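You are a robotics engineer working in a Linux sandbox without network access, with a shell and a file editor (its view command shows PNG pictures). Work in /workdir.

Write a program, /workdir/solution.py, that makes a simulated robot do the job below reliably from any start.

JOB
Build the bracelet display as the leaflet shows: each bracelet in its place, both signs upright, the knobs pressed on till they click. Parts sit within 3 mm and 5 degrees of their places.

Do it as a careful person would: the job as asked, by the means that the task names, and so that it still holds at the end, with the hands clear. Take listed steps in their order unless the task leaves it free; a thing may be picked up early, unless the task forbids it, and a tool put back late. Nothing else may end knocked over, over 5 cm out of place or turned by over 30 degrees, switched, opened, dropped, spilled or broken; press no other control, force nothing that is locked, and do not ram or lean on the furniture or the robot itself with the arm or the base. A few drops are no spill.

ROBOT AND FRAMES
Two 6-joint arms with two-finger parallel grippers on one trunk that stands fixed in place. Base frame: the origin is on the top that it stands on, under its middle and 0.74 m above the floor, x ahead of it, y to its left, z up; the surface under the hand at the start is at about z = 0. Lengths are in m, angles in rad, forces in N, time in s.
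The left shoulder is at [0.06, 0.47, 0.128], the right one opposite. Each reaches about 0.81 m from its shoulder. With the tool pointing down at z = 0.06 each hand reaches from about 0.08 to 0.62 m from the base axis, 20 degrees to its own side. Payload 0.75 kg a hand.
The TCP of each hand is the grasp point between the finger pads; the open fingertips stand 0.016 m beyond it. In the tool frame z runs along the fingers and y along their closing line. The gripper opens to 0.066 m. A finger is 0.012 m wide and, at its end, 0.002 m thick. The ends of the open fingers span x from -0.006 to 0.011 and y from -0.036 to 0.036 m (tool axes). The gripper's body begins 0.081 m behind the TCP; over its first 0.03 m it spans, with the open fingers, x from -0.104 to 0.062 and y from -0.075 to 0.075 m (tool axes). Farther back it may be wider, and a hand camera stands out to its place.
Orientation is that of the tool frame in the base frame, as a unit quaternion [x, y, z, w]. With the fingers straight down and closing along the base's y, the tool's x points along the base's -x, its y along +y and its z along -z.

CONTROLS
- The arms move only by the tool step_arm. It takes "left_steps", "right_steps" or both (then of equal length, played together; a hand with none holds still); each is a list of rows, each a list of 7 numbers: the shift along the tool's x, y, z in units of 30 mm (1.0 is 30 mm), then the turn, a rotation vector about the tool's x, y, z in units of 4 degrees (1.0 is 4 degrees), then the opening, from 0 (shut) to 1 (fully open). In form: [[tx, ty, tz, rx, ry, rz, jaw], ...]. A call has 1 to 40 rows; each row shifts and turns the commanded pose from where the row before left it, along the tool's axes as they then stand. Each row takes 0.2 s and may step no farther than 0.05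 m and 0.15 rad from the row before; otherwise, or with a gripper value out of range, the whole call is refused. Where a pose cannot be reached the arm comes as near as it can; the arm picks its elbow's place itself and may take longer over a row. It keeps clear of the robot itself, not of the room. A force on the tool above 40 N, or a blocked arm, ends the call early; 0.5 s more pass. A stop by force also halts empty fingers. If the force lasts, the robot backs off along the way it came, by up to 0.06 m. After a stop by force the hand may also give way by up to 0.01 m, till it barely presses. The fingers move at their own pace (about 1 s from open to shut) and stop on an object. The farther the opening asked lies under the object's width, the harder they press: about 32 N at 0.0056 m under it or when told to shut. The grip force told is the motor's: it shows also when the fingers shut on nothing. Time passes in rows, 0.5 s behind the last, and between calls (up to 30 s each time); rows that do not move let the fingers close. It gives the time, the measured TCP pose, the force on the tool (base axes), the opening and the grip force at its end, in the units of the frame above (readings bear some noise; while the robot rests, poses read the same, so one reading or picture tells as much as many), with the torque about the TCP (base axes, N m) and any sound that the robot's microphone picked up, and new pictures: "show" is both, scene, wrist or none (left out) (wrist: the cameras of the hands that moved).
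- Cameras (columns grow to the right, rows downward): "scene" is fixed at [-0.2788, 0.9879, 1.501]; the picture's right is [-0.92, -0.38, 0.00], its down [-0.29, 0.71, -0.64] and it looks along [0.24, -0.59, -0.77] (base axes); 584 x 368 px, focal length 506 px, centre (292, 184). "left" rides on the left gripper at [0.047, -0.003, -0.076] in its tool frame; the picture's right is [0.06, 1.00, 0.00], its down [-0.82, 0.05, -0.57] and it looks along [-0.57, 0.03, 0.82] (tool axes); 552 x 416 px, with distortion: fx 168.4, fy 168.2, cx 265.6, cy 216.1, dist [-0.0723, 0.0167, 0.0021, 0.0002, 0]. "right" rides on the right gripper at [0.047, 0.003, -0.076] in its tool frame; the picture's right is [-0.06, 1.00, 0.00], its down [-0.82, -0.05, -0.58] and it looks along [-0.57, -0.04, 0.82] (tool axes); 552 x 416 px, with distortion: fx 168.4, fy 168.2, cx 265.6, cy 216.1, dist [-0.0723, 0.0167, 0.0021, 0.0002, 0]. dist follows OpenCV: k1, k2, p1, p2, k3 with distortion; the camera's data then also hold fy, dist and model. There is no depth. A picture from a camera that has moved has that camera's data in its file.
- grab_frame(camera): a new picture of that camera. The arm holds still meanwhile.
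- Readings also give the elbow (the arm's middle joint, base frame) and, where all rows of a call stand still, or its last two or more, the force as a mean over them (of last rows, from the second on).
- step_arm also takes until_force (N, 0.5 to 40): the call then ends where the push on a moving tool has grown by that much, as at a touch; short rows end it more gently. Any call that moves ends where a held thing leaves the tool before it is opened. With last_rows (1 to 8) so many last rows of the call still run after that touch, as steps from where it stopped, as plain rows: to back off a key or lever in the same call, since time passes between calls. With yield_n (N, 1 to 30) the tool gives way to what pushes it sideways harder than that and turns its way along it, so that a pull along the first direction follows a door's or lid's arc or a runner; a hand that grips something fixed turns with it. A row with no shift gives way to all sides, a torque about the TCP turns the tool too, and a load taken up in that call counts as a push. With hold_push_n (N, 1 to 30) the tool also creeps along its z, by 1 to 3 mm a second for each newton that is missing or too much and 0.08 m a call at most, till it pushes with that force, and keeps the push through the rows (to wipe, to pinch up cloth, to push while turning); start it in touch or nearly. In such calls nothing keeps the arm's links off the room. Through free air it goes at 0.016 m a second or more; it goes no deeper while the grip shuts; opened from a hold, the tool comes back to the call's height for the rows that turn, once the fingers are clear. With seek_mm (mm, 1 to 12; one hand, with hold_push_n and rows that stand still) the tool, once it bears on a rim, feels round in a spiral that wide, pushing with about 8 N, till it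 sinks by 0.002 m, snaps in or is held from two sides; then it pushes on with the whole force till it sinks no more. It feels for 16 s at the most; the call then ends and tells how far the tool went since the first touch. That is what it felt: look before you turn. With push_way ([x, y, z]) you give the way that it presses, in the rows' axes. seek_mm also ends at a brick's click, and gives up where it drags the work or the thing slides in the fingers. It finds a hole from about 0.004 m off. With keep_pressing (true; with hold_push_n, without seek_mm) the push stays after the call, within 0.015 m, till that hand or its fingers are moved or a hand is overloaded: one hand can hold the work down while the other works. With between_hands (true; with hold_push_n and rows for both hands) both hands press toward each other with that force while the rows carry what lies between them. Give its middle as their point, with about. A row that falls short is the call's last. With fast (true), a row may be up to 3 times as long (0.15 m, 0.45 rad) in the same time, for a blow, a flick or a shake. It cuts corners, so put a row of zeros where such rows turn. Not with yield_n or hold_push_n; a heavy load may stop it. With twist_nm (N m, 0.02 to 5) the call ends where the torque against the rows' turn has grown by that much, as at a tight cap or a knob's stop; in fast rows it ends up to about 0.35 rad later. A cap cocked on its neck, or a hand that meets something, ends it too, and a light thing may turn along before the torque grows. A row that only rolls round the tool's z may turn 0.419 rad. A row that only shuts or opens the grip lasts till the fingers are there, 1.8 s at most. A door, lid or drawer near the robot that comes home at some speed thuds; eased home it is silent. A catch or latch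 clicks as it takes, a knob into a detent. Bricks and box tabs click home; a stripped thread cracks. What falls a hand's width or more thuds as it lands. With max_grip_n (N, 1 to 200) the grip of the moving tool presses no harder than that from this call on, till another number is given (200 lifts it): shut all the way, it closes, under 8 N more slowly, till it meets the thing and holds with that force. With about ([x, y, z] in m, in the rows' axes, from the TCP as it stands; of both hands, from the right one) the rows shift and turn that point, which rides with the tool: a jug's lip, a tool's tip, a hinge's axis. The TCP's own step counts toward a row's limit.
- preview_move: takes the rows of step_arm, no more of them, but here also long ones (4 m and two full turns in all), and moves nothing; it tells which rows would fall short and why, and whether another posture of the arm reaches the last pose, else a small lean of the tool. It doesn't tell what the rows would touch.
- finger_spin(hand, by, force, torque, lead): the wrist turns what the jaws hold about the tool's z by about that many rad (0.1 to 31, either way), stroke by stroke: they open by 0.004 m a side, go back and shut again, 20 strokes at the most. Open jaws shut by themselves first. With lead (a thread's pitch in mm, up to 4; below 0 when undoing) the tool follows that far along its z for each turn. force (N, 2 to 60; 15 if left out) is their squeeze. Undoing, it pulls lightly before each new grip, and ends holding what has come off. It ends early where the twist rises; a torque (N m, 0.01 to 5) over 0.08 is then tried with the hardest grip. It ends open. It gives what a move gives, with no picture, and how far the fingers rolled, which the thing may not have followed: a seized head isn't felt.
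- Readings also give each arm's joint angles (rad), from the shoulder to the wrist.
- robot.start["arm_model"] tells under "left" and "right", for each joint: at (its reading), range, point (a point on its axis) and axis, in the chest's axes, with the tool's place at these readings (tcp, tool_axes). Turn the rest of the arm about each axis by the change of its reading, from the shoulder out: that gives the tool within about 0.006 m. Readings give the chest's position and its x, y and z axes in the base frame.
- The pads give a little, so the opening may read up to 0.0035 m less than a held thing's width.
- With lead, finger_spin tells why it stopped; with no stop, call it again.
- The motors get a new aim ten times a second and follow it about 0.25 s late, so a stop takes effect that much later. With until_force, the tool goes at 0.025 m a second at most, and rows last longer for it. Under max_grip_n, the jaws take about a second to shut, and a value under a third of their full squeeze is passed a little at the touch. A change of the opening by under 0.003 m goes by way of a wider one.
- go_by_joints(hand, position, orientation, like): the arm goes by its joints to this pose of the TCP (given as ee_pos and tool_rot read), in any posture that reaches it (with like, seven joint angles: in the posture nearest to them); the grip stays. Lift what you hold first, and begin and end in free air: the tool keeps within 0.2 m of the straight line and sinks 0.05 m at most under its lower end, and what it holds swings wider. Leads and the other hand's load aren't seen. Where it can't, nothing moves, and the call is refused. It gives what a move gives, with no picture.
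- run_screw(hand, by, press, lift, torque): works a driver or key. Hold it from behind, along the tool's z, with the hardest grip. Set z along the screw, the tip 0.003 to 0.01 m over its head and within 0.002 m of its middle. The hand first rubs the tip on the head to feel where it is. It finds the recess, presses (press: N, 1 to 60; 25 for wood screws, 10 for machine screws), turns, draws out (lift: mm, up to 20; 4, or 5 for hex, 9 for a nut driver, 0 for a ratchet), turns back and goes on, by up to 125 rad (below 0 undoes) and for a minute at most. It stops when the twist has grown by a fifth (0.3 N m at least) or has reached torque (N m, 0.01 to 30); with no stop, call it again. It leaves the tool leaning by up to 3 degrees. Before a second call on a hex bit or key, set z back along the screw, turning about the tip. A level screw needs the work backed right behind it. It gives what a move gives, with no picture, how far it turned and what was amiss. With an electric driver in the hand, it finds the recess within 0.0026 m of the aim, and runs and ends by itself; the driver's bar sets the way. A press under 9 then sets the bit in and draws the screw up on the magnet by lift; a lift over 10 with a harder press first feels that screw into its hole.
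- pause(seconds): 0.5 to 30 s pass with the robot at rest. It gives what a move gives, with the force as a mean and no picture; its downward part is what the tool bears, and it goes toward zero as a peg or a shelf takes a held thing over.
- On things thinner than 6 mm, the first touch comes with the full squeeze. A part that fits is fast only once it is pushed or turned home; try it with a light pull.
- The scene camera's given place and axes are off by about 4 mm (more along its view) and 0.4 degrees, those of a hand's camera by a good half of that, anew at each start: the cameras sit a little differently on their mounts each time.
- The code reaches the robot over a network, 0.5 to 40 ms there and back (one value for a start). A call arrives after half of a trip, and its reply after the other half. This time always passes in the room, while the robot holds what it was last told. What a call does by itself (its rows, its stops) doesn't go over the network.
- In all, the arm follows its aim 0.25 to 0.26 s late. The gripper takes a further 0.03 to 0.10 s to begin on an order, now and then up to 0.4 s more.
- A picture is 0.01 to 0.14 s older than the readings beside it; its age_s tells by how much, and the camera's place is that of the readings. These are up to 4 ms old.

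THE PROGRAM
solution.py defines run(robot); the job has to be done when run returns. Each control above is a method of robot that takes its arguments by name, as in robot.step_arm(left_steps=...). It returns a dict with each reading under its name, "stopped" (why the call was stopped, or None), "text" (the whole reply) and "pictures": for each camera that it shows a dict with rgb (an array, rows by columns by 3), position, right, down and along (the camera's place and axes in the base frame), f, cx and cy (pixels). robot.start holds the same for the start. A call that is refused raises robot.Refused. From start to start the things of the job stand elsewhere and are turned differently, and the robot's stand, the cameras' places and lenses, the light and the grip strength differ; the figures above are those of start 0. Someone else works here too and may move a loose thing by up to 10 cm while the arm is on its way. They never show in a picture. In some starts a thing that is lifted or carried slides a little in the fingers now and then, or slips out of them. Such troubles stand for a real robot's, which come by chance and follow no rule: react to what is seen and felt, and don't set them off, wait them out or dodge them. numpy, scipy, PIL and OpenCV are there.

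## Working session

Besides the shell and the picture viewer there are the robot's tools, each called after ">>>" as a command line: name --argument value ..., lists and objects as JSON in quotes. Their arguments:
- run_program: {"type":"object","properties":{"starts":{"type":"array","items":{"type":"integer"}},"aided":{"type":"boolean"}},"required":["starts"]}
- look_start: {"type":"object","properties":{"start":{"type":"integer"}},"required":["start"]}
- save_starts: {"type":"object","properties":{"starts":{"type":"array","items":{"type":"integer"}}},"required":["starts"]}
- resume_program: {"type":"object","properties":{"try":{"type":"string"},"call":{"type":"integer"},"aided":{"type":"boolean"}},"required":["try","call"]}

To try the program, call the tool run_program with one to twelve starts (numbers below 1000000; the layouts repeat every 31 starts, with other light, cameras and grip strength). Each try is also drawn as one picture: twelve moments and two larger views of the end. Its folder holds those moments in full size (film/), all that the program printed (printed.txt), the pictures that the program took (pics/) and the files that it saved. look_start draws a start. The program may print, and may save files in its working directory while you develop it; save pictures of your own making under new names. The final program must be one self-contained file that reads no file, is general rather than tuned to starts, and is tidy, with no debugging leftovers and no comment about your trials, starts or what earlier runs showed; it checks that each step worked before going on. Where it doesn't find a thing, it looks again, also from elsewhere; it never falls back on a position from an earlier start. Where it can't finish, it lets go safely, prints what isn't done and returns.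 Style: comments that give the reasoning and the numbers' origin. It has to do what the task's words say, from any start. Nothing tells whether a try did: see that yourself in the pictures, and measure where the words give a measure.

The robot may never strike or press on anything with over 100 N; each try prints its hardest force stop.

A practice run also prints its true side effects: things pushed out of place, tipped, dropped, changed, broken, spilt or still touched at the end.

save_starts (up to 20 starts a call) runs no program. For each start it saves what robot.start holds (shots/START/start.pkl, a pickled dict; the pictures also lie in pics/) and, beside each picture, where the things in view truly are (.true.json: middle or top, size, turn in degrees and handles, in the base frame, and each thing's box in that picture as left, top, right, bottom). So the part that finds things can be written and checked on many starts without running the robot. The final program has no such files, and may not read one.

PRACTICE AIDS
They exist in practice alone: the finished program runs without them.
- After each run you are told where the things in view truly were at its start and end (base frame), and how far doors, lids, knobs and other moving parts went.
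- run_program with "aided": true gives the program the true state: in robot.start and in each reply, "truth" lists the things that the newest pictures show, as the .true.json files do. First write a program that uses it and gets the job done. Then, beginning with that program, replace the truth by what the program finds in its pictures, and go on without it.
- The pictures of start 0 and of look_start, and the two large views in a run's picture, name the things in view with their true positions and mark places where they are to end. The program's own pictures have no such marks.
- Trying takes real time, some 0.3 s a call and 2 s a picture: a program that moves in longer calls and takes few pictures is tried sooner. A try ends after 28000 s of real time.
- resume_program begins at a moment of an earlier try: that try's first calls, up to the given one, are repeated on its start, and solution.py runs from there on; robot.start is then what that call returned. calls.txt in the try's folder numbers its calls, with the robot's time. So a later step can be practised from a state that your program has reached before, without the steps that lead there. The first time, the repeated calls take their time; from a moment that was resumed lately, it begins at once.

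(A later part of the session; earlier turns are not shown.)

```bash
cd /workdir && cat dev/e1.py && cat dev/vis0.py && cat dev/an4.py && cat dev/an8.py && cat mont.py && python3 -c "
import json
d=json.load(open('shots/0/pics/000_scene.true.json'))
print(json.dumps(d)[:5000])"; ls shots/0 shots/0/pics runs/008_start0 runs/008_start0/*
```

```text
def run(robot):
    rb=Logged(robot); R=Arm(rb,'right'); L=Arm(rb,'left'); R.anchor(); L.anchor(); say(R.command_known)
    L.follow([L.solve(hand_pose([.25,.3,.25]))[0]])
    rng=np.random.default_rng(0)
    for k in range(22):
        while True:
            p=rng.uniform([.3,-.17,.11],[.42,0,.17]); T=hand_pose(p,rng.uniform(0,60)*DEG,rng.uniform(10,30)*DEG)
            if R.solve(shift(z=.03)@T)[1]>0: break
        g=R.solve(shift(z=.03)@T)[0]; R.follow([g]); R.learn(g,.3); o=[]
        for TT in (shift(z=.03)@T,T):
            g=R.solve(TT)[0]
            if TT is T: R.follow(R.line(T,.008)); R.learn(g,.3)
            for i in range(5):
                e=apply(R.tool(),TIP)-apply(TT,TIP); rb.note('it',g=g,q=R.joints,way=R.way,cmd=R.command,i=i)
                o.append('%.1f/%+.1f'%(np.hypot(*e[:2])*1e3,e[2]*1e3))
                if i==4: break
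                if i: R.learn(g,.6)
                R.follow([g])
            o.append('|')
        say(' '.join(o),R.learnt.ravel().round(3)*1e3)
import sys; sys.path.insert(0,'/workdir/dev')
from devlib import *
import cv2
class View:
    def __init__(s,pic):
        s.rgb=pic['rgb']; s.im=s.rgb.astype(np.float32); s.t=np.array(pic['position'],float)
        s.R=Rot.from_matrix(np.array([pic['right'],pic['down'],pic['along']]).T).as_matrix()
        s.f=np.array([pic['f'],pic.get('fy',pic['f'])]); s.c=np.array([pic['cx'],pic['cy']]); s.d=np.array(pic.get('dist',np.zeros(5)))
    def pix(s,Pc):
        z=np.maximum(Pc[...,2],1e-4); x=Pc[...,0]/z; y=Pc[...,1]/z; r2=x*x+y*y; k1,k2,p1,p2,k3=s.d
        a=1+r2*(k1+r2*(k2+r2*k3))
        return np.stack([x*a+2*p1*x*y+p2*(r2+2*x*x),y*a+p1*(r2+2*y*y)+2*p2*x*y],-1)*s.f+s.c
    def proj(s,P): return s.pix((np.asarray(P)-s.t)@s.R)
    def ray(s,uv):
        K=np.array([[s.f[0],0,s.c[0]],[0,s.f[1],s.c[1]],[0,0,1]])
        n=cv2.undistortPointsIter(np.array(uv,float).reshape(-1,1,2),K,s.d,None,None,(cv2.TERM_CRITERIA_COUNT,30,0))[:,0]
        return np.c_[n,np.ones(len(n))]
    def onplane(s,uv,z):
        d=s.ray(uv)@s.R.T; return s.t+d*((z-s.t[2])/d[:,2])[:,None]
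def sample(im,uv):
    return cv2.remap(im,uv[...,0].astype(np.float32),uv[...,1].astype(np.float32),cv2.INTER_CUBIC,borderMode=cv2.BORDER_REPLICATE)
def find_edges(chan,uv,n,L,mask=None,thr=0.06):
    """strongest rise of chan along n"""
    ts=np.arange(-L-1,L+1.01,0.5); pts=uv[:,None]+ts[None,:,None]*n[:,None]
    pr=sample(chan,pts); g=pr[:,4:]-pr[:,:-4]; tt=ts[2:-2]
    k=np.argmax(g*(1-0.3*np.abs(tt)/L),1); k=np.clip(k,1,len(tt)-2); i=np.arange(len(k))
    a,b,c=g[i,k-1],g[i,k],g[i,k+1]; den=a-2*b+c
    off=tt[k]+0.5*np.clip(np.where(den<0,0.5*(a-c)/np.minimum(den,-1e-9),0),-1,1)
    e=uv+off[:,None]*n; h,w=chan.shape
    ok=(b>thr)&(e[:,0]>3)&(e[:,0]<w-4)&(e[:,1]>3)&(e[:,1]<h-4)&(np.abs(off)<L-1)
    if mask is not None:
        ok&=mask[np.clip(e[:,1].astype(int),0,h-1),np.clip(e[:,0].astype(int),0,w-1)]==0
        ok&=mask[np.clip(uv[:,1].astype(int),0,h-1),np.clip(uv[:,0].astype(int),0,w-1)]==0
    return e,ok
def unit(v): return v/np.linalg.norm(v,axis=-1,keepdims=True)
def rbox_sil(c,half,r,cam,n=24,sel=None):
    """silhouette of a rounded box; returns pts, outward dirs"""
    P=[];N=[];S=[]; h=np.array(half)-r; rel=cam-c; k=0
    for a in range(3):
        b,d=(a+1)%3,(a+2)%3
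        for sb in (-1,1):
            for sd in (-1,1):
                k+=1
                e=np.zeros(3); e[b]=sb*h[b]; e[d]=sd*h[d]
                v=rel-e; v[a]=0; D=np.linalg.norm(v); u=v/D; ax=np.eye(3)[a]; w=np.cross(ax,u)
                for sg in (-1,1):
                    nn=u*r/D+sg*w*np.sqrt(1-(r/D)**2)
                    if (sel is None and nn[b]*sb>0 and nn[d]*sd>0) or (sel is not None and (k,sg) in sel):
                        m=max(2,int(n*half[a]/max(half))); tt=np.linspace(-.92,.92,m)[:,None]*h[a]*ax
                        P.append(c+e+tt+r*nn); N.append(np.c_[np.tile(nn,(m,1)),np.tile(ax,(m,1))]); S.append((k,sg))
    return np.vstack(P),np.vstack(N),S
def normals(v,P,N):
    uv=v.proj(P); t=unit(v.proj(P+1e-4*N[:,3:])-uv); n=np.c_[t[:,1],-t[:,0]]; o=v.proj(P+1e-4*N[:,:3])-uv
    return uv,n*np.sign((n*o).sum(1))[:,None]
from an2 import *
good=pickle.load(open('tmp/basefits2.pkl','rb'))
MOUNT={}
def grav(K,q):
    """rough gravity torques from point masses"""
    p,R,J=K.fk(q,True); ax=J[3:].T
    Rr=np.eye(3); t=np.zeros(3); pts=[]
    for i in range(6):
        pts.append(Rr@K.pt[i]+t); Ri=rv2m(K.ax[i]*(q[i]-K.at[i])); t=t+Rr@(K.pt[i]-Ri@K.pt[i]); Rr=Rr@Ri
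    ms=[(1,.8,pts[1]*.3+pts[2]*.7),(2,.32,(pts[2]+pts[3])/2),(3,.41,pts[3]*.5+pts[4]*.5),(4,.12,pts[5]),(5,.6,p+R@[0,0,-.11])]
    return np.array([sum(m*9.81*np.cross(c-pts[j],[0,0,-1])@ax[j] for l,m,c in ms if l>=j) for j in range(6)])
groups={}
for o in good: groups.setdefault((o['run'],o['side']),[]).append(o)
prev={}
for key,os_ in groups.items():
    side=key[1]; K=Kin(os_[0]['start'],side)
    for o in os_:
        r=o['r']; p=np.array(r[side+'_ee_pos']); R=Rot.from_quat(r[side+'_tool_rot']).as_matrix(); q=np.array(r[side+'_joint angles'])[J6]
        o['q']=q; o['tau']=grav(K,q); o['K']=K; o['J']=K.fk(q,True)[2]; o['p']=p; o['R']=R; o['lag']=o['note']['cq']-q
def fit(mode,verbose=False):
    tot=[]
    for key,os_ in groups.items():
        A=[];b=[];W=[]
        for o in os_:
            J=o['J'].copy(); lever=o['v'].t-o['p']; J[:3]+=np.cross(J[3:].T,lever).T
            M=np.zeros((6,6)); M[:3,:3]=o['R']; M[3:,3:]=o['R']
            cols=[J,M]; pri=[.03]*6+[.003]*3+[.005]*3
            if 'g' in mode: cols.append(J*o['tau']); pri+=[.03]*6
            if 's' in mode: cols.append(J*np.tanh(o['tau']/.05)); pri+=[.02]*6
            if 'l' in mode: cols.append(J*np.tanh(o['lag']/.003)); pri+=[.01]*6
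            if 'b' in mode: cols.append(np.eye(6)[:,[0,1,2,5]]); pri+=[.001]*3+[.005]
            A.append(np.hstack(cols)); b.append(o['x']); W.append(np.linalg.cholesky(np.linalg.inv(o['cov']+np.diag([.0005**2]*3+[.002**2]*3))).T)
        pri=np.array(pri); w=np.ones(len(A))
        for it in range(5):
            AA=np.vstack([wi*L@a for wi,L,a in zip(w,W,A)]+[np.diag(1/pri)]); bb=np.concatenate([wi*L@x for wi,L,x in zip(w,W,b)]+[0*pri])
            s=np.linalg.lstsq(AA,bb,rcond=None)[0]; E=np.array([x-a@s for a,x in zip(A,b)]); chi=np.array([np.linalg.norm(L@e) for L,e in zip(W,E)]); w=1/np.sqrt(1+(chi/5)**2)
        for o,e in zip(os_,E):
            o['e']=e; tot.append(np.r_[e[:3]+np.cross(e[3:],o['C']+[0,0,.03]-o['v'].t),e[3:],np.linalg.norm(e[:3])])
        if verbose: print(key,np.round(s*1e3,1).tolist(),np.median(chi).round(1))
    tot=np.array(tot); print(mode,'med abs at base mm',np.median(abs(tot[:,:3]),0)*1e3,'rot mrad',np.median(abs(tot[:,3:6]),0)*1e3,'90%',np.percentile(abs(tot[:,:6]),90,axis=0)*1e3)
if __name__=='__main__':
    for m in ('','b','gb','sb','gsb','glb','gslb'): fit(m)
    fit('gb',True)
    print(np.array([o['tau'] for o in good[:5]]))
from an7 import *
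from mont import mont
sh=np.array([-4.1,0.75*0,1.7])
L1=np.array([[[2,.9,11],[-21,7.5,-47]],[[11.5,.6,14.7],[4,.5,13.9]],[[13.5,2.2,11.5],[21,17,-22]],[[-14,8,-62],[-14.7,8.3,-68]],[[21,8,-56.7],[10,8,-56.8]],[[30,7.5,-55],[31.5,7,-51.5]],[[17,7.3,-42],[22.5,7,-51.5]]],float)+sh
L1=L1[:5]
LINES=np.concatenate([L1*[1,-1,1]+[0,.75,0],L1+[0,.75,0]])*1e-3; SG=np.repeat([-1,1],5)
OUT=np.tile(np.array([[-1,0,0.],[0,0,1],[1,0,0],[-1,0,0],[0,0,1]]),(2,1)); NS=[14,5,10,6,6]*2
IDX=np.repeat(np.arange(10),NS); TT=np.concatenate([np.linspace(0,1,n) for n in NS])[:,None]
def pts(L,w):
    a=L[IDX,0]; b=L[IDX,1]; return a+TT*(b-a)+np.outer(SG[IDX],[0,w/2,0]),np.c_[OUT[IDX],unit(b-a)]
groups=[]
for s in range(31):
    st=pickle.load(open(f'shots/{s}/start.pkl','rb'))
    for side in ('left','right'):
        g=dict(side=side,vs=[(View(st['pictures'][side]),.066)],x=np.zeros(6),s=s)
        if s==1 and side=='right': g['vs']+=[(View(r['pictures']['right']),r['right_grip_width']) for r in rs[:4]]*4
        groups.append(g)
def assoc(g,L,rad):
    g['obs']=[]
    for v,w in g['vs']:
        u=tv(v,g['side'],g['x']); P,N=pts(L,w); uv,n=normals(u,P,N); e,ok=find_edges(np.log(v.im.mean(2)+60),uv,n,rad,None,.12); g['obs'].append((v.ray(e),ok))
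def res(g,L,x):
    o=[]
    for (v,w),(ray,ok) in zip(g['vs'],g['obs']):
        u=tv(v,g['side'],x); P,N=pts(L,w); m=np.cross(P-u.t,N[:,3:])@u.R; o.append((168*(m*ray).sum(1)/np.hypot(m[:,0],m[:,1]))[ok])
    return np.concatenate(o)
PR=np.array([.002]*3+[.003]*3)
L=LINES.copy(); M=L.size
for it,rad in enumerate((16,12,8,6,5,4,3,3,2.5)):
    A=np.eye(M)/.001**2; b=(L-LINES).ravel()/.001**2; keep=[]; fs=max(.3,rad/6)
    for g in groups:
        assoc(g,L,rad); r=least_squares(lambda x:np.r_[res(g,L,x),x/PR*fs*.5],g['x'],loss='cauchy',f_scale=fs,x_scale=.001); g['x']=r.x
        r=res(g,L,g['x']); Jx=np.array([(res(g,L,g['x']+1e-6*e)-r)/1e-6 for e in np.eye(6)]).T; Jg=np.array([(res(g,L+1e-6*e.reshape(L.shape),g['x'])-r)/1e-6 for e in np.eye(M)]).T
        w=1/(1+(r/fs)**2)/(2*fs)**2; H=np.linalg.inv(Jx.T@(w[:,None]*Jx)+np.diag(PR**-2)); B=Jx.T@(w[:,None]*Jg); c=Jx.T@(w*r)+g['x']/PR**2
        A+=Jg.T@(w[:,None]*Jg)-B.T@H@B; b+=Jg.T@(w*r)-B.T@H@c; keep.append((H,B,c)); g['m']=np.median(abs(r)); g['n']=(abs(r)<.5).sum(); g['sd']=np.sqrt(np.diag(H))
    if it==0: continue
    d=-np.linalg.solve(A,b); L=L+d.reshape(L.shape)
    for g,(H,B,c) in zip(groups,keep): g['x']=g['x']-H@(c+B@d)
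    print(rad,np.median([g['m'] for g in groups]),np.percentile([g['n'] for g in groups],[0,10,50]),len(IDX))
for l in np.round(L*1e3,2).tolist(): print(l)
X=np.array([g['x'] for g in groups])*1e3; print(X.mean(0),X.std(0),groups[0]['sd']*1e3)
for g in groups:
    if g['s'] in (0,1,2,4): print(g['s'],g['side'],g['x']*1e3,g['n'])
import sys, cv2, numpy as np
def mont(files, out, cols=2, scale=1.0, crop=None, label=True):
    ims=[]
    for f in files:
        im=cv2.imread(f) if isinstance(f,str) else f
        if crop: im=im[crop[1]:crop[3],crop[0]:crop[2]]
        im=cv2.resize(im,None,fx=scale,fy=scale,interpolation=cv2.INTER_CUBIC if scale>1 else cv2.INTER_AREA)
        if label and isinstance(f,str): cv2.putText(im,'/'.join(f.split('/')[-3:]).replace('pics/',''),(3,12),0,0.4,(0,0,255),1)
        ims.append(im)
    h=max(i.shape[0] for i in ims); w=max(i.shape[1] for i in ims)
    rows=(len(ims)+cols-1)//cols
    M=np.zeros((rows*h,cols*w,3),np.uint8)
    for k,i in enumerate(ims): M[k//cols*h:k//cols*h+i.shape[0],k%cols*w:k%cols*w+i.shape[1]]=i
    cv2.imwrite(out,M)
if __name__=='__main__':
    mont(sys.argv[4:],sys.argv[1],int(sys.argv[2]),float(sys.argv[3]))
{"time_s": 0.0, "things": [{"name": "display base", "centre": [0.36, -0.08, 0.022], "size": [0.23, 0.12, 0.044], "yaw": -90.0, "tilt": 0, "foot_top_z": [0.0, 0.044], "box": [232, 155, 275, 209]}, {"name": "display roll", "centre": [0.28, 0.149, 0.049], "size": [0.036, 0.036, 0.097], "yaw": 65.0, "tilt": 0, "foot_top_z": [0.0, 0.097]}, {"name": "display roll", "centre": [0.48, -0.207, 0.049], "size": [0.036, 0.036, 0.097], "yaw": -15.0, "tilt": 0, "foot_top_z": [0.0, 0.097], "box": [230, 135, 240, 156]}, {"name": "purple bracelet", "centre": [0.018, -0.137, 0.009], "size": [0.07, 0.064, 0.018], "yaw": -16.0, "tilt":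 0, "foot_top_z": [0.0, 0.018], "box": [330, 191, 347, 203]}, {"name": "teal bracelet", "centre": [0.471, 0.236, 0.009], "size": [0.07, 0.064, 0.018], "yaw": -14.0, "tilt": 0, "foot_top_z": [0.0, 0.018], "box": [173, 229, 192, 246]}, {"name": "pink bracelet", "centre": [0.482, -0.449, 0.009], "size": [0.07, 0.064, 0.018], "yaw": 26.0, "tilt": 0, "foot_top_z": [0.0, 0.018], "box": [254, 107, 269, 119]}, {"name": "yellow bracelet", "centre": [0.455, 0.115, 0.009], "size": [0.07, 0.064, 0.018], "yaw": -117.0, "tilt": 0, "foot_top_z": [0.0, 0.018], "box": [193, 205, 211, 221]}, {"name": "white bracelet", "centre": [0.174, 0.138, 0.009], "size": [0.07, 0.064, 0.018], "yaw": -90.0, "tilt": 0, "foot_top_z": [0.0, 0.018], "box": [261, 234, 278, 251]}, {"name": "grey bracelet", "centre": [0.36, -0.272, 0.009], "size": [0.07, 0.064, 0.018], "yaw": 23.0, "tilt": 0, "foot_top_z": [0.0, 0.018], "box": [261, 142, 278, 155]}, {"name": "top bar", "centre": [0.2, -0.119, 0.019], "size": [0.164, 0.028, 0.019], "yaw": 149.0, "tilt": 8, "foot_top_z": [0.0, 0.037], "box": [276, 169, 307, 203]}, {"name": "header sign", "centre": [0.211, -0.382, 0.035], "size": [0.07, 0.003, 0.05], "yaw": -115.0, "tilt": 0, "foot_top_z": [0.01, 0.06], "box": [307, 127, 320, 143]}, {"name": "price sign", "centre": [0.156, -0.357, 0.03], "size": [0.05, 0.003, 0.04], "yaw": -115.0, "tilt": 0, "foot_top_z": [0.01, 0.05], "box": [319, 138, 329, 150]}, {"name": "brass knob", "centre": [0.354, 0.223, 0.011], "size": [0.022, 0.022, 0.021], "yaw": -119.0, "tilt": 0, "foot_top_z": [0.0, 0.021], "box": [209, 241, 216, 249]}, {"name": "brass knob", "centre": [0.237, 0.022, 0.011], "size": [0.022, 0.022, 0.021], "yaw": 61.0, "tilt": 0, "foot_top_z": [0.0, 0.021], "box": [264, 208, 270, 216]}, {"name": "bar rest", "centre":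 [0.193, -0.1, 0.006], "size": [0.1, 0.05, 0.012], "yaw": -78.0, "tilt": 0, "foot_top_z": [0.0, 0.012], "box": [282, 180, 300, 204]}, {"name": "hand crank", "centre": [0.404, 0.32, 0.031], "size": [0.046, 0.018, 0.046], "yaw": -180.0, "tilt": 0, "foot_top_z": [0.008, 0.054], "box": [178, 252, 193, 266]}]}
runs/008_start0/calls.txt
runs/008_start0/film.png
runs/008_start0/log.pkl
runs/008_start0/out.txt
runs/008_start0/printed.txt
runs/008_start0/solution.py

runs/008_start0:
calls.txt
film
film.png
log.pkl
out.txt
pics
printed.txt
solution.py

runs/008_start0/film:
00_0s.png
01_17s.png
02_33s.png
03_44s.png
04_61s.png
05_77s.png
06_95s.png
07_112s.png
08_132s.png
09_148s.png
10_174s.png
11_197s.png

runs/008_start0/pics:
000_left.json
000_left.png
000_right.json
000_right.png
000_scene.json
000_scene.png

shots/0:
pics
start.pkl

shots/0/pics:
000_left.json
000_left.png
000_left.true.json
000_right.json
000_right.png
000_right.true.json
000_scene.json
000_scene.png
000_scene.true.json
```

View /workdir/start0/pics/000_scene.png

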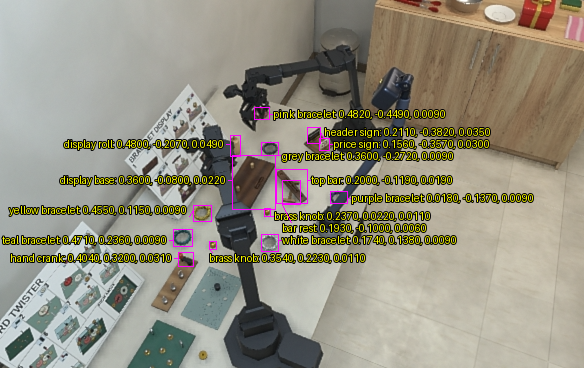

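```bash
cd /workdir && ls runs/007_start1/pics | head -60; ls runs/006_start0/pics | head -100 | tr '\n' ' '; ls tmp; python3 - <<'E'
import json,glob
import numpy as np
for s in range(31):
    T={}
    for f in glob.glob(f'shots/{s}/pics/*.true.json'):
        for t in json.load(open(f))['things']:
            T[(t['name'],tuple(t['centre']))]=t
    o=[]
    for (n,c),t in sorted(T.items()):
        short={'display base':'BASE','display roll':'roll','brass knob':'kn','top bar':'bar','header sign':'hs','price sign':'ps','bar rest':'rest'}.get(n,n[:2] if 'bracelet' in n else n)
        if short in('BASE','bar','hs'): o.append('%s(%d,%d,%d%s)'%(short,c[0]*100,c[1]*100,t['yaw'],' t%d'%t['tilt'] if t['tilt'] else ''))
        elif short in('roll','kn') or 'bracelet' in n: o.append('%s(%d,%d)'%(short,c[0]*100,c[1]*100))
    print(s,' '.join(o))
E
```

```text
000_left.json
000_left.png
000_right.json
000_right.png
000_scene.json
000_scene.png
004_right.json
004_right.png
006_right.json
006_right.png
007_right.json
007_right.png
008_right.json
008_right.png
010_right.json
010_right.png
015_right.json
015_right.png
019_right.json
019_right.png
022_right.json
022_right.png
029_left.json
029_left.png
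031_left.json
031_left.png
034_left.json
034_left.png
036_left.json
036_left.png
039_left.json
039_left.png
000_left.json 000_left.png 000_right.json 000_right.png 000_scene.json 000_scene.png 003_right.json 003_right.png 004_right.json 004_right.png 006_right.json 006_right.png 007_right.json 007_right.png 009_right.json 009_right.png 010_right.json 010_right.png 012_right.json 012_right.png 013_right.json 013_right.png 015_right.json 015_right.png 017_right.json 017_right.png 018_right.json 018_right.png 019_right.json 019_right.png 021_right.json 021_right.png 022_right.json 022_right.png 024_right.json 024_right.png 025_right.json 025_right.png 027_right.json 027_right.png 028_right.json 028_right.png 030_right.json 030_right.png 031_right.json 031_right.png 033_right.json 033_right.png 034_right.json 034_right.png 036_right.json 036_right.png 037_right.json 037_right.png 040_left.json 040_left.png 042_left.json 042_left.png 044_left.json 044_left.png 046_left.json 046_left.png 047_left.json 047_left.png 049_left.json 049_left.png 050_left.json 050_left.png 052_left.json 052_left.png 053_left.json 053_left.png 055_left.json 055_left.png 056_left.json 056_left.png 057_left.json 057_left.png 059_left.json 059_left.png 060_left.json 060_left.png a.png
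b.png
basefits.pkl
basefits2.pkl
m_left.png
m_right.png
0 kn(23,2) kn(35,22) BASE(36,-8,-90) roll(28,14) roll(48,-20) gr(36,-27) hs(21,-38,-115) pi(48,-44) pu(1,-13) te(47,23) bar(20,-11,149 t8) wh(17,13) ye(45,11)
1 kn(46,3) kn(52,17) BASE(36,-8,-90) roll(33,9) roll(39,-48) gr(26,-47) hs(19,-33,-113) pi(31,-27) pu(20,-20) te(15,12) bar(16,-3,94 t7) wh(46,10) ye(36,23)
2 kn(19,19) kn(30,24) BASE(36,-8,-90) roll(36,20) roll(47,-10) gr(34,-26) hs(27,-38,-102) pi(18,-21) pu(7,-25) te(17,8) bar(15,-10,-17 t6) wh(42,10) ye(49,21)
3 kn(10,2) kn(14,0) BASE(32,-8,-84) roll(22,21) roll(39,-26) gr(21,-28) hs(24,-39,-66) pi(5,-21) pu(33,-43) te(7,11) bar(15,-13,-169) wh(18,9) ye(42,23)
4 kn(13,2) kn(32,13) BASE(36,-8,-90) roll(44,22) roll(50,-41) gr(21,-20) hs(29,-38,-79) pi(41,-25) pu(40,-41) te(21,5) bar(47,-10,71) wh(13,20) ye(46,10)
5 kn(8,-1) kn(40,-4) BASE(29,-8,-92) roll(41,-11) roll(49,24) gr(38,-46) hs(23,-34,-99) pi(35,-32) pu(3,-24) te(16,-19) bar(11,21,41) wh(13,7) ye(38,15)
6 kn(13,-4) kn(44,14) BASE(38,-4,-125) roll(41,-46) roll(49,24) gr(28,-26) hs(20,-35,-82) pi(46,-28) pu(5,-17) te(10,25) bar(10,7,-98) wh(22,16) ye(33,15)
7 kn(12,16) kn(48,8) BASE(40,-8,-107) roll(27,-47) roll(49,26) gr(41,-30) hs(24,-36,-95) pi(44,-40) pu(24,-19) te(20,15) bar(18,0,-3 t33) wh(32,14) ye(43,16)
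8 kn(12,13) kn(38,27) BASE(40,-11,-112) roll(4,-31) roll(35,20) gr(32,-36) hs(21,-28,-89) pi(54,-33) pu(11,-16) te(10,6) bar(18,-5,-174 t17) wh(23,8) ye(33,9)
9 kn(41,24) kn(42,12) BASE(35,-7,-90) roll(35,-28) roll(46,-3) gr(19,-44) hs(26,-26,-101) pi(47,-18) pu(6,-23) te(15,8) bar(18,-11,158 t9) wh(29,17) ye(2,14)
10 kn(13,25) kn(25,17) BASE(39,-6,1) roll(44,-35) roll(46,24) gr(36,-34) hs(26,-30,-93) pi(37,-20) pu(8,-33) te(20,8) bar(16,-10,-91) wh(35,10) ye(46,9)
11 kn(26,-5) kn(46,0) BASE(36,-13,-90) roll(32,-32) roll(46,-13) gr(39,-46) hs(24,-40,-100) pi(40,-31) pu(14,-24) te(38,14) bar(21,-13,-90) wh(8,-13) ye(25,5)
12 kn(33,0) kn(33,7) BASE(37,-14,-175) roll(7,-11) roll(19,-45) gr(37,-48) hs(26,-35,-96) pi(37,-28) pu(9,-33) te(26,1) bar(12,8,-12) wh(51,11) ye(44,0)
13 kn(27,21) kn(42,25) BASE(37,-8,-90) roll(15,24) roll(45,-39) gr(32,-26) hs(25,-37,-70) pi(44,-26) pu(6,-24) te(13,5) bar(12,-10,-120) wh(31,11) ye(42,12)
14 kn(12,-3) kn(40,9) BASE(33,-8,-94) roll(46,-4) roll(46,10) gr(40,-43) hs(34,-31,-114) pi(44,-26) pu(10,-20) te(20,1) bar(19,-14,-91) wh(57,19) ye(36,17)
15 kn(38,19) kn(44,1) BASE(33,-8,-86) roll(9,9) roll(48,-10) gr(35,-34) hs(24,-36,-84) pi(47,-20) pu(20,-25) te(13,27) bar(17,0,100) wh(47,18) ye(29,19)
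16 kn(32,17) kn(46,4) BASE(34,-9,-90) roll(39,18) roll(47,-5) gr(8,-12) hs(29,-36,-79) pi(40,-34) pu(14,-28) te(38,9) bar(18,6,-148) wh(20,22) ye(55,21)
17 kn(15,2) kn(47,9) BASE(34,-8,-88) roll(13,24) roll(47,-6) gr(17,-26) hs(34,-31,-58) pi(53,-36) pu(34,-45) te(33,11) bar(13,-10,47 t14) wh(43,18) ye(12,13)
18 kn(11,12) kn(23,4) BASE(35,-7,-90) roll(41,23) roll(47,-8) gr(22,-25) hs(29,-36,-91) pi(41,-25) pu(10,-29) te(14,5) bar(13,-8,-70) wh(27,14) ye(44,9)
19 kn(32,14) kn(38,17) BASE(36,-7,-86) roll(27,25) roll(48,-11) gr(22,-42) hs(33,-26,-81) pi(46,-27) pu(48,-37) te(8,8) bar(11,-8,-68) wh(23,5) ye(19,15)
20 kn(13,-5) kn(46,18) BASE(33,-7,-85) roll(34,24) roll(41,-42) gr(33,-26) hs(35,-38,-81) pi(44,-27) pu(14,-20) te(16,3) bar(46,-5,-94) wh(31,13) ye(45,9)
21 kn(18,24) kn(46,17) BASE(39,-8,-91) roll(32,8) roll(50,-31) gr(39,-28) hs(30,-33,-119) pi(39,-46) pu(23,-19) te(6,10) bar(10,-9,-95) wh(18,6) ye(42,9)
22 kn(23,24) kn(48,-1) BASE(37,-8,-89) roll(23,-40) roll(33,21) gr(33,-27) hs(20,-26,-99) pi(44,-32) pu(39,-43) te(8,-9) bar(25,-4,-75 t31) wh(22,11) ye(51,17)
23 kn(14,7) kn(21,15) BASE(33,-7,-91) roll(14,22) roll(44,-9) gr(38,-43) hs(29,-37,-117) pi(44,-26) pu(9,-23) te(22,3) bar(13,-9,-85) wh(28,14) ye(40,11)
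24 kn(17,20) kn(45,-4) BASE(31,-9,-90) roll(24,-41) roll(47,4) gr(36,-42) hs(32,-29,-72) pi(46,-27) pu(13,-25) te(16,12) bar(12,-8,121 t7) wh(37,11) ye(49,19)
25 kn(30,26) kn(40,17) BASE(35,-10,-92) roll(38,23) roll(57,-40) gr(41,-36) hs(25,-39,-107) pi(47,-19) pu(13,-23) te(5,10) bar(16,-2,-38 t7) wh(23,9) ye(39,9)
26 kn(24,15) kn(37,22) BASE(34,-9,-91) roll(19,-26) roll(43,7) gr(27,-28) hs(37,-39,-85) pi(47,-30) pu(9,-24) te(9,23) bar(12,-5,-127) wh(3,10) ye(50,23)
27 kn(47,7) kn(49,-8) BASE(35,-2,85) roll(23,-18) roll(26,19) gr(51,-34) hs(22,-36,-72) pi(37,-33) pu(12,-21) te(16,13) bar(12,-2,-44) wh(40,20) ye(57,18)
28 kn(23,-6) kn(24,9) BASE(33,-17,-93) roll(27,-49) roll(29,15) gr(38,-39) hs(17,-37,-120) pi(47,-26) pu(53,-48) te(18,0) bar(13,-19,101) wh(33,4) ye(47,4)
29 kn(6,5) kn(22,4) BASE(37,-8,-89) roll(22,20) roll(36,-47) gr(11,-26) hs(28,-36,-90) pi(37,-29) pu(23,-22) te(13,9) bar(16,-3,-2 t3) wh(31,16) ye(41,11)
30 kn(8,5) kn(35,10) BASE(37,-8,-99) roll(21,-42) roll(43,25) gr(58,-42) hs(26,-31,-92) pi(34,-29) pu(9,-33) te(13,-1) bar(21,-10,80) wh(25,21) ye(43,13)
```

```bash
cd /workdir && python3 mont.py tmp/a.png 3 1.0 runs/006_start0/pics/00{3,6,9}_right.png runs/006_start0/pics/0{15,24,33}_right.png runs/006_start0/pics/0{40,47,56}_left.png; python3 mont.py tmp/b.png 3 1.0 runs/007_start1/pics/0{10,15,19,22}_right.png runs/007_start1/pics/0{29,31,34,36,39}_left.png
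```

```text
(no output)
```

View /workdir/tmp/a.png

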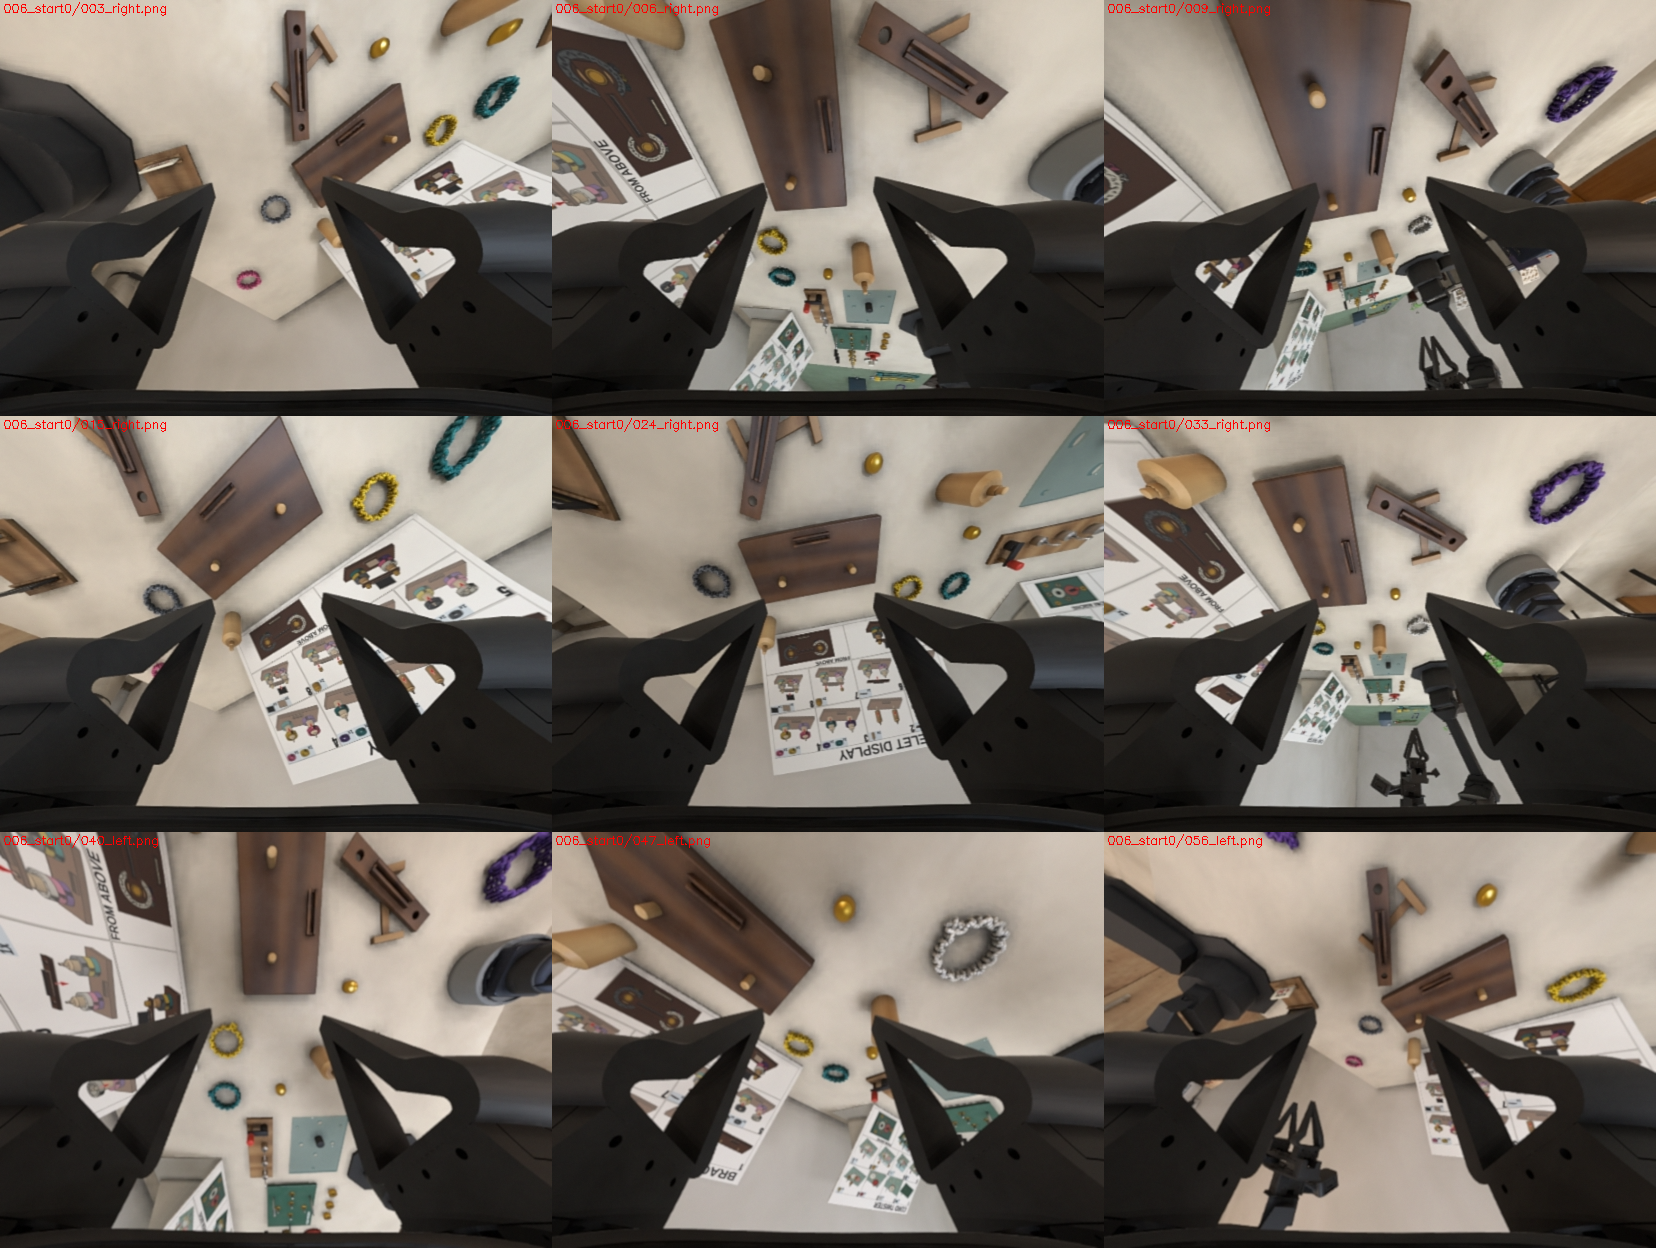

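View /workdir/tmp/b.png

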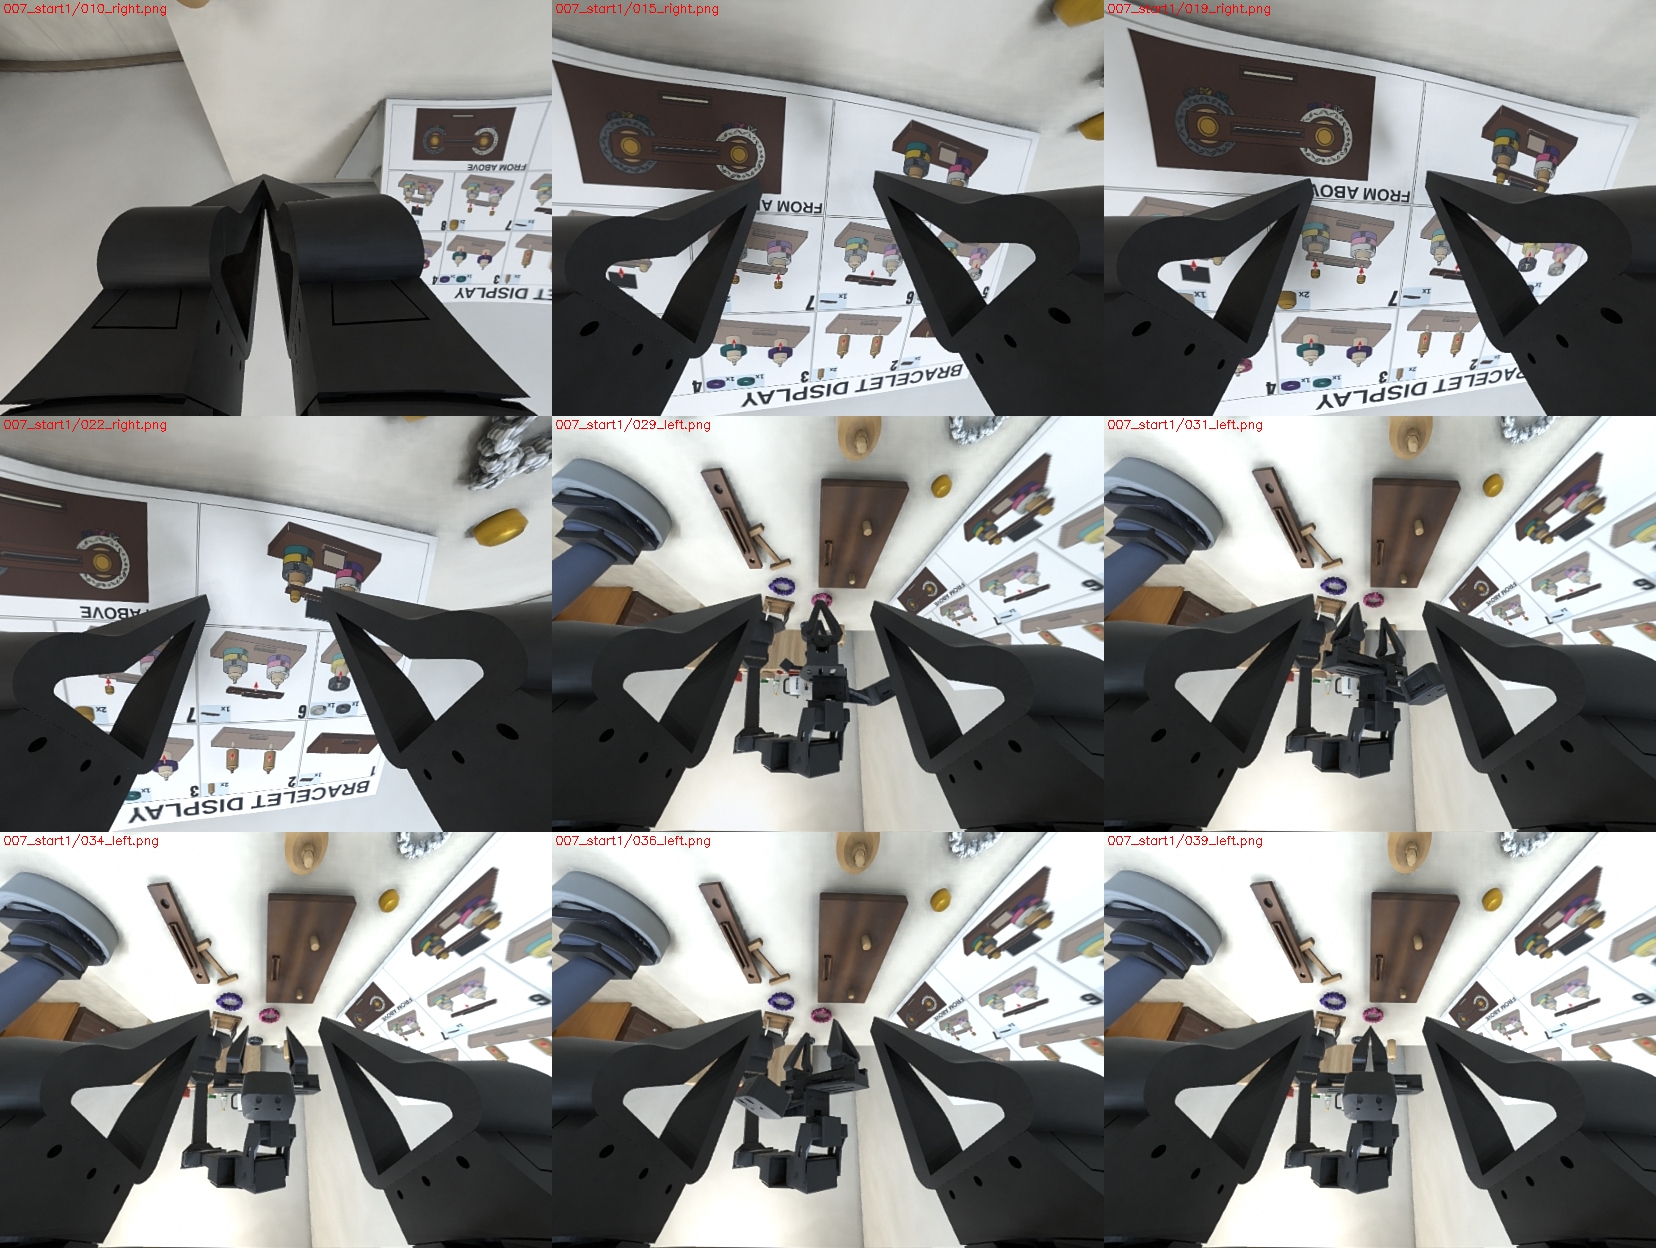

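```bash
cd /workdir && cat dev/devlib.py | sed -n 1,200p | grep -n "def \|class " ; cat dev/an2.py | head -50; python3 - <<'E'
import pickle
L=pickle.load(open('runs/006_start0/log.pkl','rb'))
print(len(L)); 
for e in L[:6]: print(e[0], list(e[1].keys()) if e[1] else None, list(e[2].keys()), e[3] if len(e)>3 else None)
print(L[3][2]['text'])
print(L[0][2]['arm_model']['right']['range'])
E
cat runs/008_start0/printed.txt | head -30; python3 -c "import cv2,scipy,numpy;print(cv2.__version__,scipy.__version__,numpy.__version__)"
```

```text
4:def ori(yaw=0,pitch=0,roll=0):
6:def rv2m(v): return Rot.from_rotvec(v).as_matrix()
7:def m2rv(m): return Rot.from_matrix(m).as_rotvec()
9:class Kin:
10:    def __init__(s,start,side):
15:    def fk(s,q,jac=False):
24:    def ik(s,p,R,q0,it=60):
32:class Log:
33:    def __init__(s,robot):
35:    def __getattr__(s,n):
36:        def f(**k):
39:    def save(s): pickle.dump(s.log,open('log.pkl','wb'))
40:class Arm:
41:    def __init__(s,robot,side):
43:    def read(s,r):
45:    def rows(s,p,R,jaw,step=0.04,ang=0.13):
52:    def go(s,p,R,jaw=None,show=None,still=0,step=0.04,v=True,**k):
62:    def goq(s,q,**k):
64:    def sync(s,p,R):
from vis0 import *
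from scipy.optimize import least_squares
import copy
np.set_printoptions(linewidth=200,suppress=True,precision=2)
ang=np.linspace(0,2*np.pi,12,endpoint=False); CIR=np.c_[np.cos(ang),np.sin(ang),0*ang]; CT=np.c_[-np.sin(ang),np.cos(ang),0*ang]
def model(g,cam,C,sel=None):
    H,r,px,py,pr,pz=g[:6]
    P,N,S=rbox_sil(C+[0,0,H/2],[.06,.115,H/2],r,cam,sel=sel)
    return P,N,S
def pegs(g,C):
    H,r,px,py,pr,pz=g[:6]
    return np.vstack([C+[px,s*py,pz]+pr*CIR for s in (-1,1)]),np.tile(np.c_[-CIR,CT],(2,1))
def pegside(g,C,cam):
    H,r,px,py,pr,pz,R=g[:7]; P=[];N=[]
    for s in (-1,1):
        c=C+[px,s*py,0]; v=cam-c; v[2]=0; D=np.linalg.norm(v); u=v/D; w=np.cross([0,0,1],u)
        for sg in (-1,1):
            k=min(R/D,.99); nn=u*k+sg*w*np.sqrt(1-k*k)
            for z in (.031,.034,.037,.040): P.append(c+R*nn+[0,0,z]); N.append(np.r_[-nn,0,0,1])
    return np.array(P),np.array(N)
def moved(v,x):
    w=copy.copy(v); w.t=v.t+x[:3]; w.R=rv2m(x[3:])@v.R; return w
def fitview(v,mask,g,C):
    ch=np.log(v.im.mean(2)+20); x=np.zeros(6)
    for L,usep in ((24,0),(16,0),(8,0),(5,1),(3,1),(3,1)):
        w=moved(v,x); P,N,S=model(g,w.t,C)
        if usep:
            P2,N2=pegside(g,C,w.t); P=np.vstack([P,P2]); N=np.vstack([N,N2])
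        uv,n=normals(w,P,N); e,ok=find_edges(ch,uv,n,L,mask,0.15)
        f=lambda x:np.r_[((moved(v,x).proj(P[ok])-e[ok])*n[ok]).sum(1),x[:3]/.03,x[3:]/.1]
        r=least_squares(f,x,loss='cauchy',f_scale=max(.4,L/6),x_scale=.01); x=r.x
    res=r.fun[:-6]; 
    return x,dict(e=e,n=n,ok=ok,S=S,rms=np.median(abs(res)),cnt=(abs(res)<.7).sum(),J=r.jac)
if __name__=='__main__':
    g=np.array([.02,.002,.02,.065,.005,.044,.006])
    out=[]
    for run,C in (('0',[.36,-.08,0]),('1',[.36,-.08,0]),('2',[.36,-.08,0]),('4',[.36,-.08,0]),('35',[.36,-.08,0]),('47',[.344,-.094,0])):
        C=np.array(C,float); log=pickle.load(open(f'runs/006_start{run}/log.pkl','rb'))
        masks={}
        for side in ('right','left'):
            a=np.array([r['pictures'][side]['rgb'].max(2) for n,k,r,_ in log if side in r.get('pictures',{})])
            m=(np.percentile(a,85,axis=0)<110).astype(np.uint8); masks[side]=cv2.dilate(m,np.ones((9,9)))
        for n,k,r,note in log[1:]:
            for side,pic in r.get('pictures',{}).items():
                v=View(pic); x,info=fitview(v,masks[side],g,C)
                out.append(dict(run=run,side=side,v=v,x=x,info=info,C=C,r={a:b for a,b in r.items() if a!='pictures'},note=note,start=log[0][2]))
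                if run=='0': print(side,x[:3]*1e3,np.degrees(x[3:]),round(info['rms'],2),info['cnt'])
    from mont import mont
    ims=[]
    for o in out[:12]:
42
start None ['stopped', 'text', 't', 'left_ee_pos', 'left_tool_rot', 'left_contact_force', 'left_ft_torque', 'left_grip_width', 'left_gripper_force', 'left_joint angles', 'left_elbow', 'right_ee_pos', 'right_tool_rot', 'right_contact_force', 'right_ft_torque', 'right_grip_width', 'right_gripper_force', 'right_joint angles', 'right_elbow', 'chest position', 'chest axes', 'pictures', 'arm_model'] None
go_by_joints ['hand', 'position', 'orientation', 'like'] ['stopped', 'text', 't', 'left_ee_pos', 'left_tool_rot', 'left_contact_force', 'left_ft_torque', 'left_grip_width', 'left_gripper_force', 'left_joint angles', 'left_elbow', 'right_ee_pos', 'right_tool_rot', 'right_contact_force', 'right_ft_torque', 'right_grip_width', 'right_gripper_force', 'right_joint angles', 'right_elbow', 'chest position', 'chest axes', 'pictures', 'wall'] {'side': 'left', 'cp': array([0.2 , 0.33, 0.25]), 'cR': array([[-1.,  0.,  0.],
       [ 0.,  1.,  0.],
       [ 0.,  0., -1.]]), 'cq': array([ 7.84998614e-01, -5.28976926e-01,  1.98967998e+00,  5.45554092e-04,
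        1.68143223e+00,  7.84226439e-01])}
go_by_joints ['hand', 'position', 'orientation', 'like'] ['stopped', 'text', 't', 'left_ee_pos', 'left_tool_rot', 'left_contact_force', 'left_ft_torque', 'left_grip_width', 'left_gripper_force', 'left_joint angles', 'left_elbow', 'right_ee_pos', 'right_tool_rot', 'right_contact_force', 'right_ft_torque', 'right_grip_width', 'right_gripper_force', 'right_joint angles', 'right_elbow', 'chest position', 'chest axes', 'pictures', 'wall'] {'side': 'right', 'cp': array([ 0.33, -0.15,  0.2 ]), 'cR': array([[-1.,  0.,  0.],
       [ 0.,  1.,  0.],
       [ 0.,  0., -1.]]), 'cq': array([8.69481140e-01, 2.03399923e-01, 1.40027771e+00, 6.78911038e-04,
       1.53853950e+00, 8.68658648e-01])}
step_arm ['right_steps', 'show'] ['stopped', 'text', 't', 'left_ee_pos', 'left_tool_rot', 'left_contact_force', 'left_mean force', 'left_ft_torque', 'left_grip_width', 'left_gripper_force', 'left_joint angles', 'left_elbow', 'right_ee_pos', 'right_tool_rot', 'right_contact_force', 'right_mean force', 'right_ft_torque', 'right_grip_width', 'right_gripper_force', 'right_joint angles', 'right_elbow', "right joints allow a turn about the tool's z of", 'chest position', 'chest axes', 'pictures', 'wall'] {'side': 'right', 'cp': array([ 0.21714023, -0.25032093,  0.23505105]), 'cR': array([[-0.8413917 ,  0.52649289,  0.12192311],
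       [ 0.54020323,  0.81288831,  0.21769947],
       [ 0.01550735,  0.24903379, -0.96837064]]), 'cq': array([ 0.9239818 , -0.45833794,  2.01152718,  0.0357173 ,  1.33876614,
        1.49194254])}
step_arm ['right_steps', 'show'] ['stopped', 'text', 't', 'left_ee_pos', 'left_tool_rot', 'left_contact_force', 'left_mean force', 'left_ft_torque', 'left_grip_width', 'left_gripper_force', 'left_joint angles', 'left_elbow', 'right_ee_pos', 'right_tool_rot', 'right_contact_force', 'right_mean force', 'right_ft_torque', 'right_grip_width', 'right_gripper_force', 'right_joint angles', 'right_elbow', "right joints allow a turn about the tool's z of", 'chest position', 'chest axes', 'pictures', 'wall'] {'side': 'right', 'cp': array([ 0.221022  , -0.10705408,  0.24270768]), 'cR': array([[ 0.61606199, -0.74925139,  0.24308429],
       [-0.70171758, -0.6622286 , -0.26276552],
       [ 0.3578548 , -0.00869668, -0.93373675]]), 'cq': array([ 1.30637808,  0.24829156,  1.23841696, -0.32090946,  1.84248609,
       -1.04493617])}
step_arm ['right_steps', 'show'] ['stopped', 'text', 't', 'left_ee_pos', 'left_tool_rot', 'left_contact_force', 'left_mean force', 'left_ft_torque', 'left_grip_width', 'left_gripper_force', 'left_joint angles', 'left_elbow', 'right_ee_pos', 'right_tool_rot', 'right_contact_force', 'right_mean force', 'right_ft_torque', 'right_grip_width', 'right_gripper_force', 'right_joint angles', 'right_elbow', "right joints allow a turn about the tool's z of", 'chest position', 'chest axes', 'pictures', 'wall'] {'side': 'right', 'cp': array([ 0.31700142, -0.05166759,  0.1713009 ]), 'cR': array([[-0.09572054, -0.9781767 ,  0.18441239],
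       [-0.99504644,  0.09902397,  0.00876601],
       [-0.02683595, -0.1826598 , -0.98280986]]), 'cq': array([ 1.08445937,  0.39942219,  1.21620521, -0.16139822,  1.43332486,
       -0.37394419])}
t: 4.8
left_ee_pos: [0.2007, 0.3288, 0.2466]
left_tool_rot: [0.001, 1.0, 0.007, -0.006]
left_contact_force: [4.3, -6.1, 5.1]
left_mean force: [3.86, -4.98, 4.46]
left_ft_torque: [0.16, 0.23, 0.01]
left_grip_width: 0.0657
left_gripper_force: 0.2
left_joint angles: [0.787, -0.515, 0.0, 1.993, 0.0, 1.682, 0.784]
left_elbow: [-0.0049, 0.5378, 0.4185]
right_ee_pos: [0.2199, -0.2501, 0.2283]
right_tool_rot: [0.28, 0.953, 0.111, 0.024]
right_contact_force: [5.9, 6.7, 6.5]
right_mean force: [5.51, 5.5, 5.35]
right_ft_torque: [-0.3, 0.15, 0.03]
right_grip_width: 0.066
right_gripper_force: 0.1
right_joint angles: [0.916, -0.436, 0.0, 2.014, 0.035, 1.339, 1.482]
right_elbow: [0.0158, -0.5273, 0.4274]
right joints allow a turn about the tool's z of: [1.571, -4.538]
chest position: [-0.0001, 0.0001, 0.1278]
chest axes: [[1.0, 0.0, 0.0], [0.0, 1.0, 0.0], [0.0, 0.0, 1.0]]
[[-3.05433, 3.05433], [-1.81514, 1.22173], [0.0, 0.0], [0.03491, 3.10669], [-3.05433, 3.05433], [-1.8326, 2.19911], [-3.05433, 3.05433]]
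4.12.0 1.16.1 2.3.5
```

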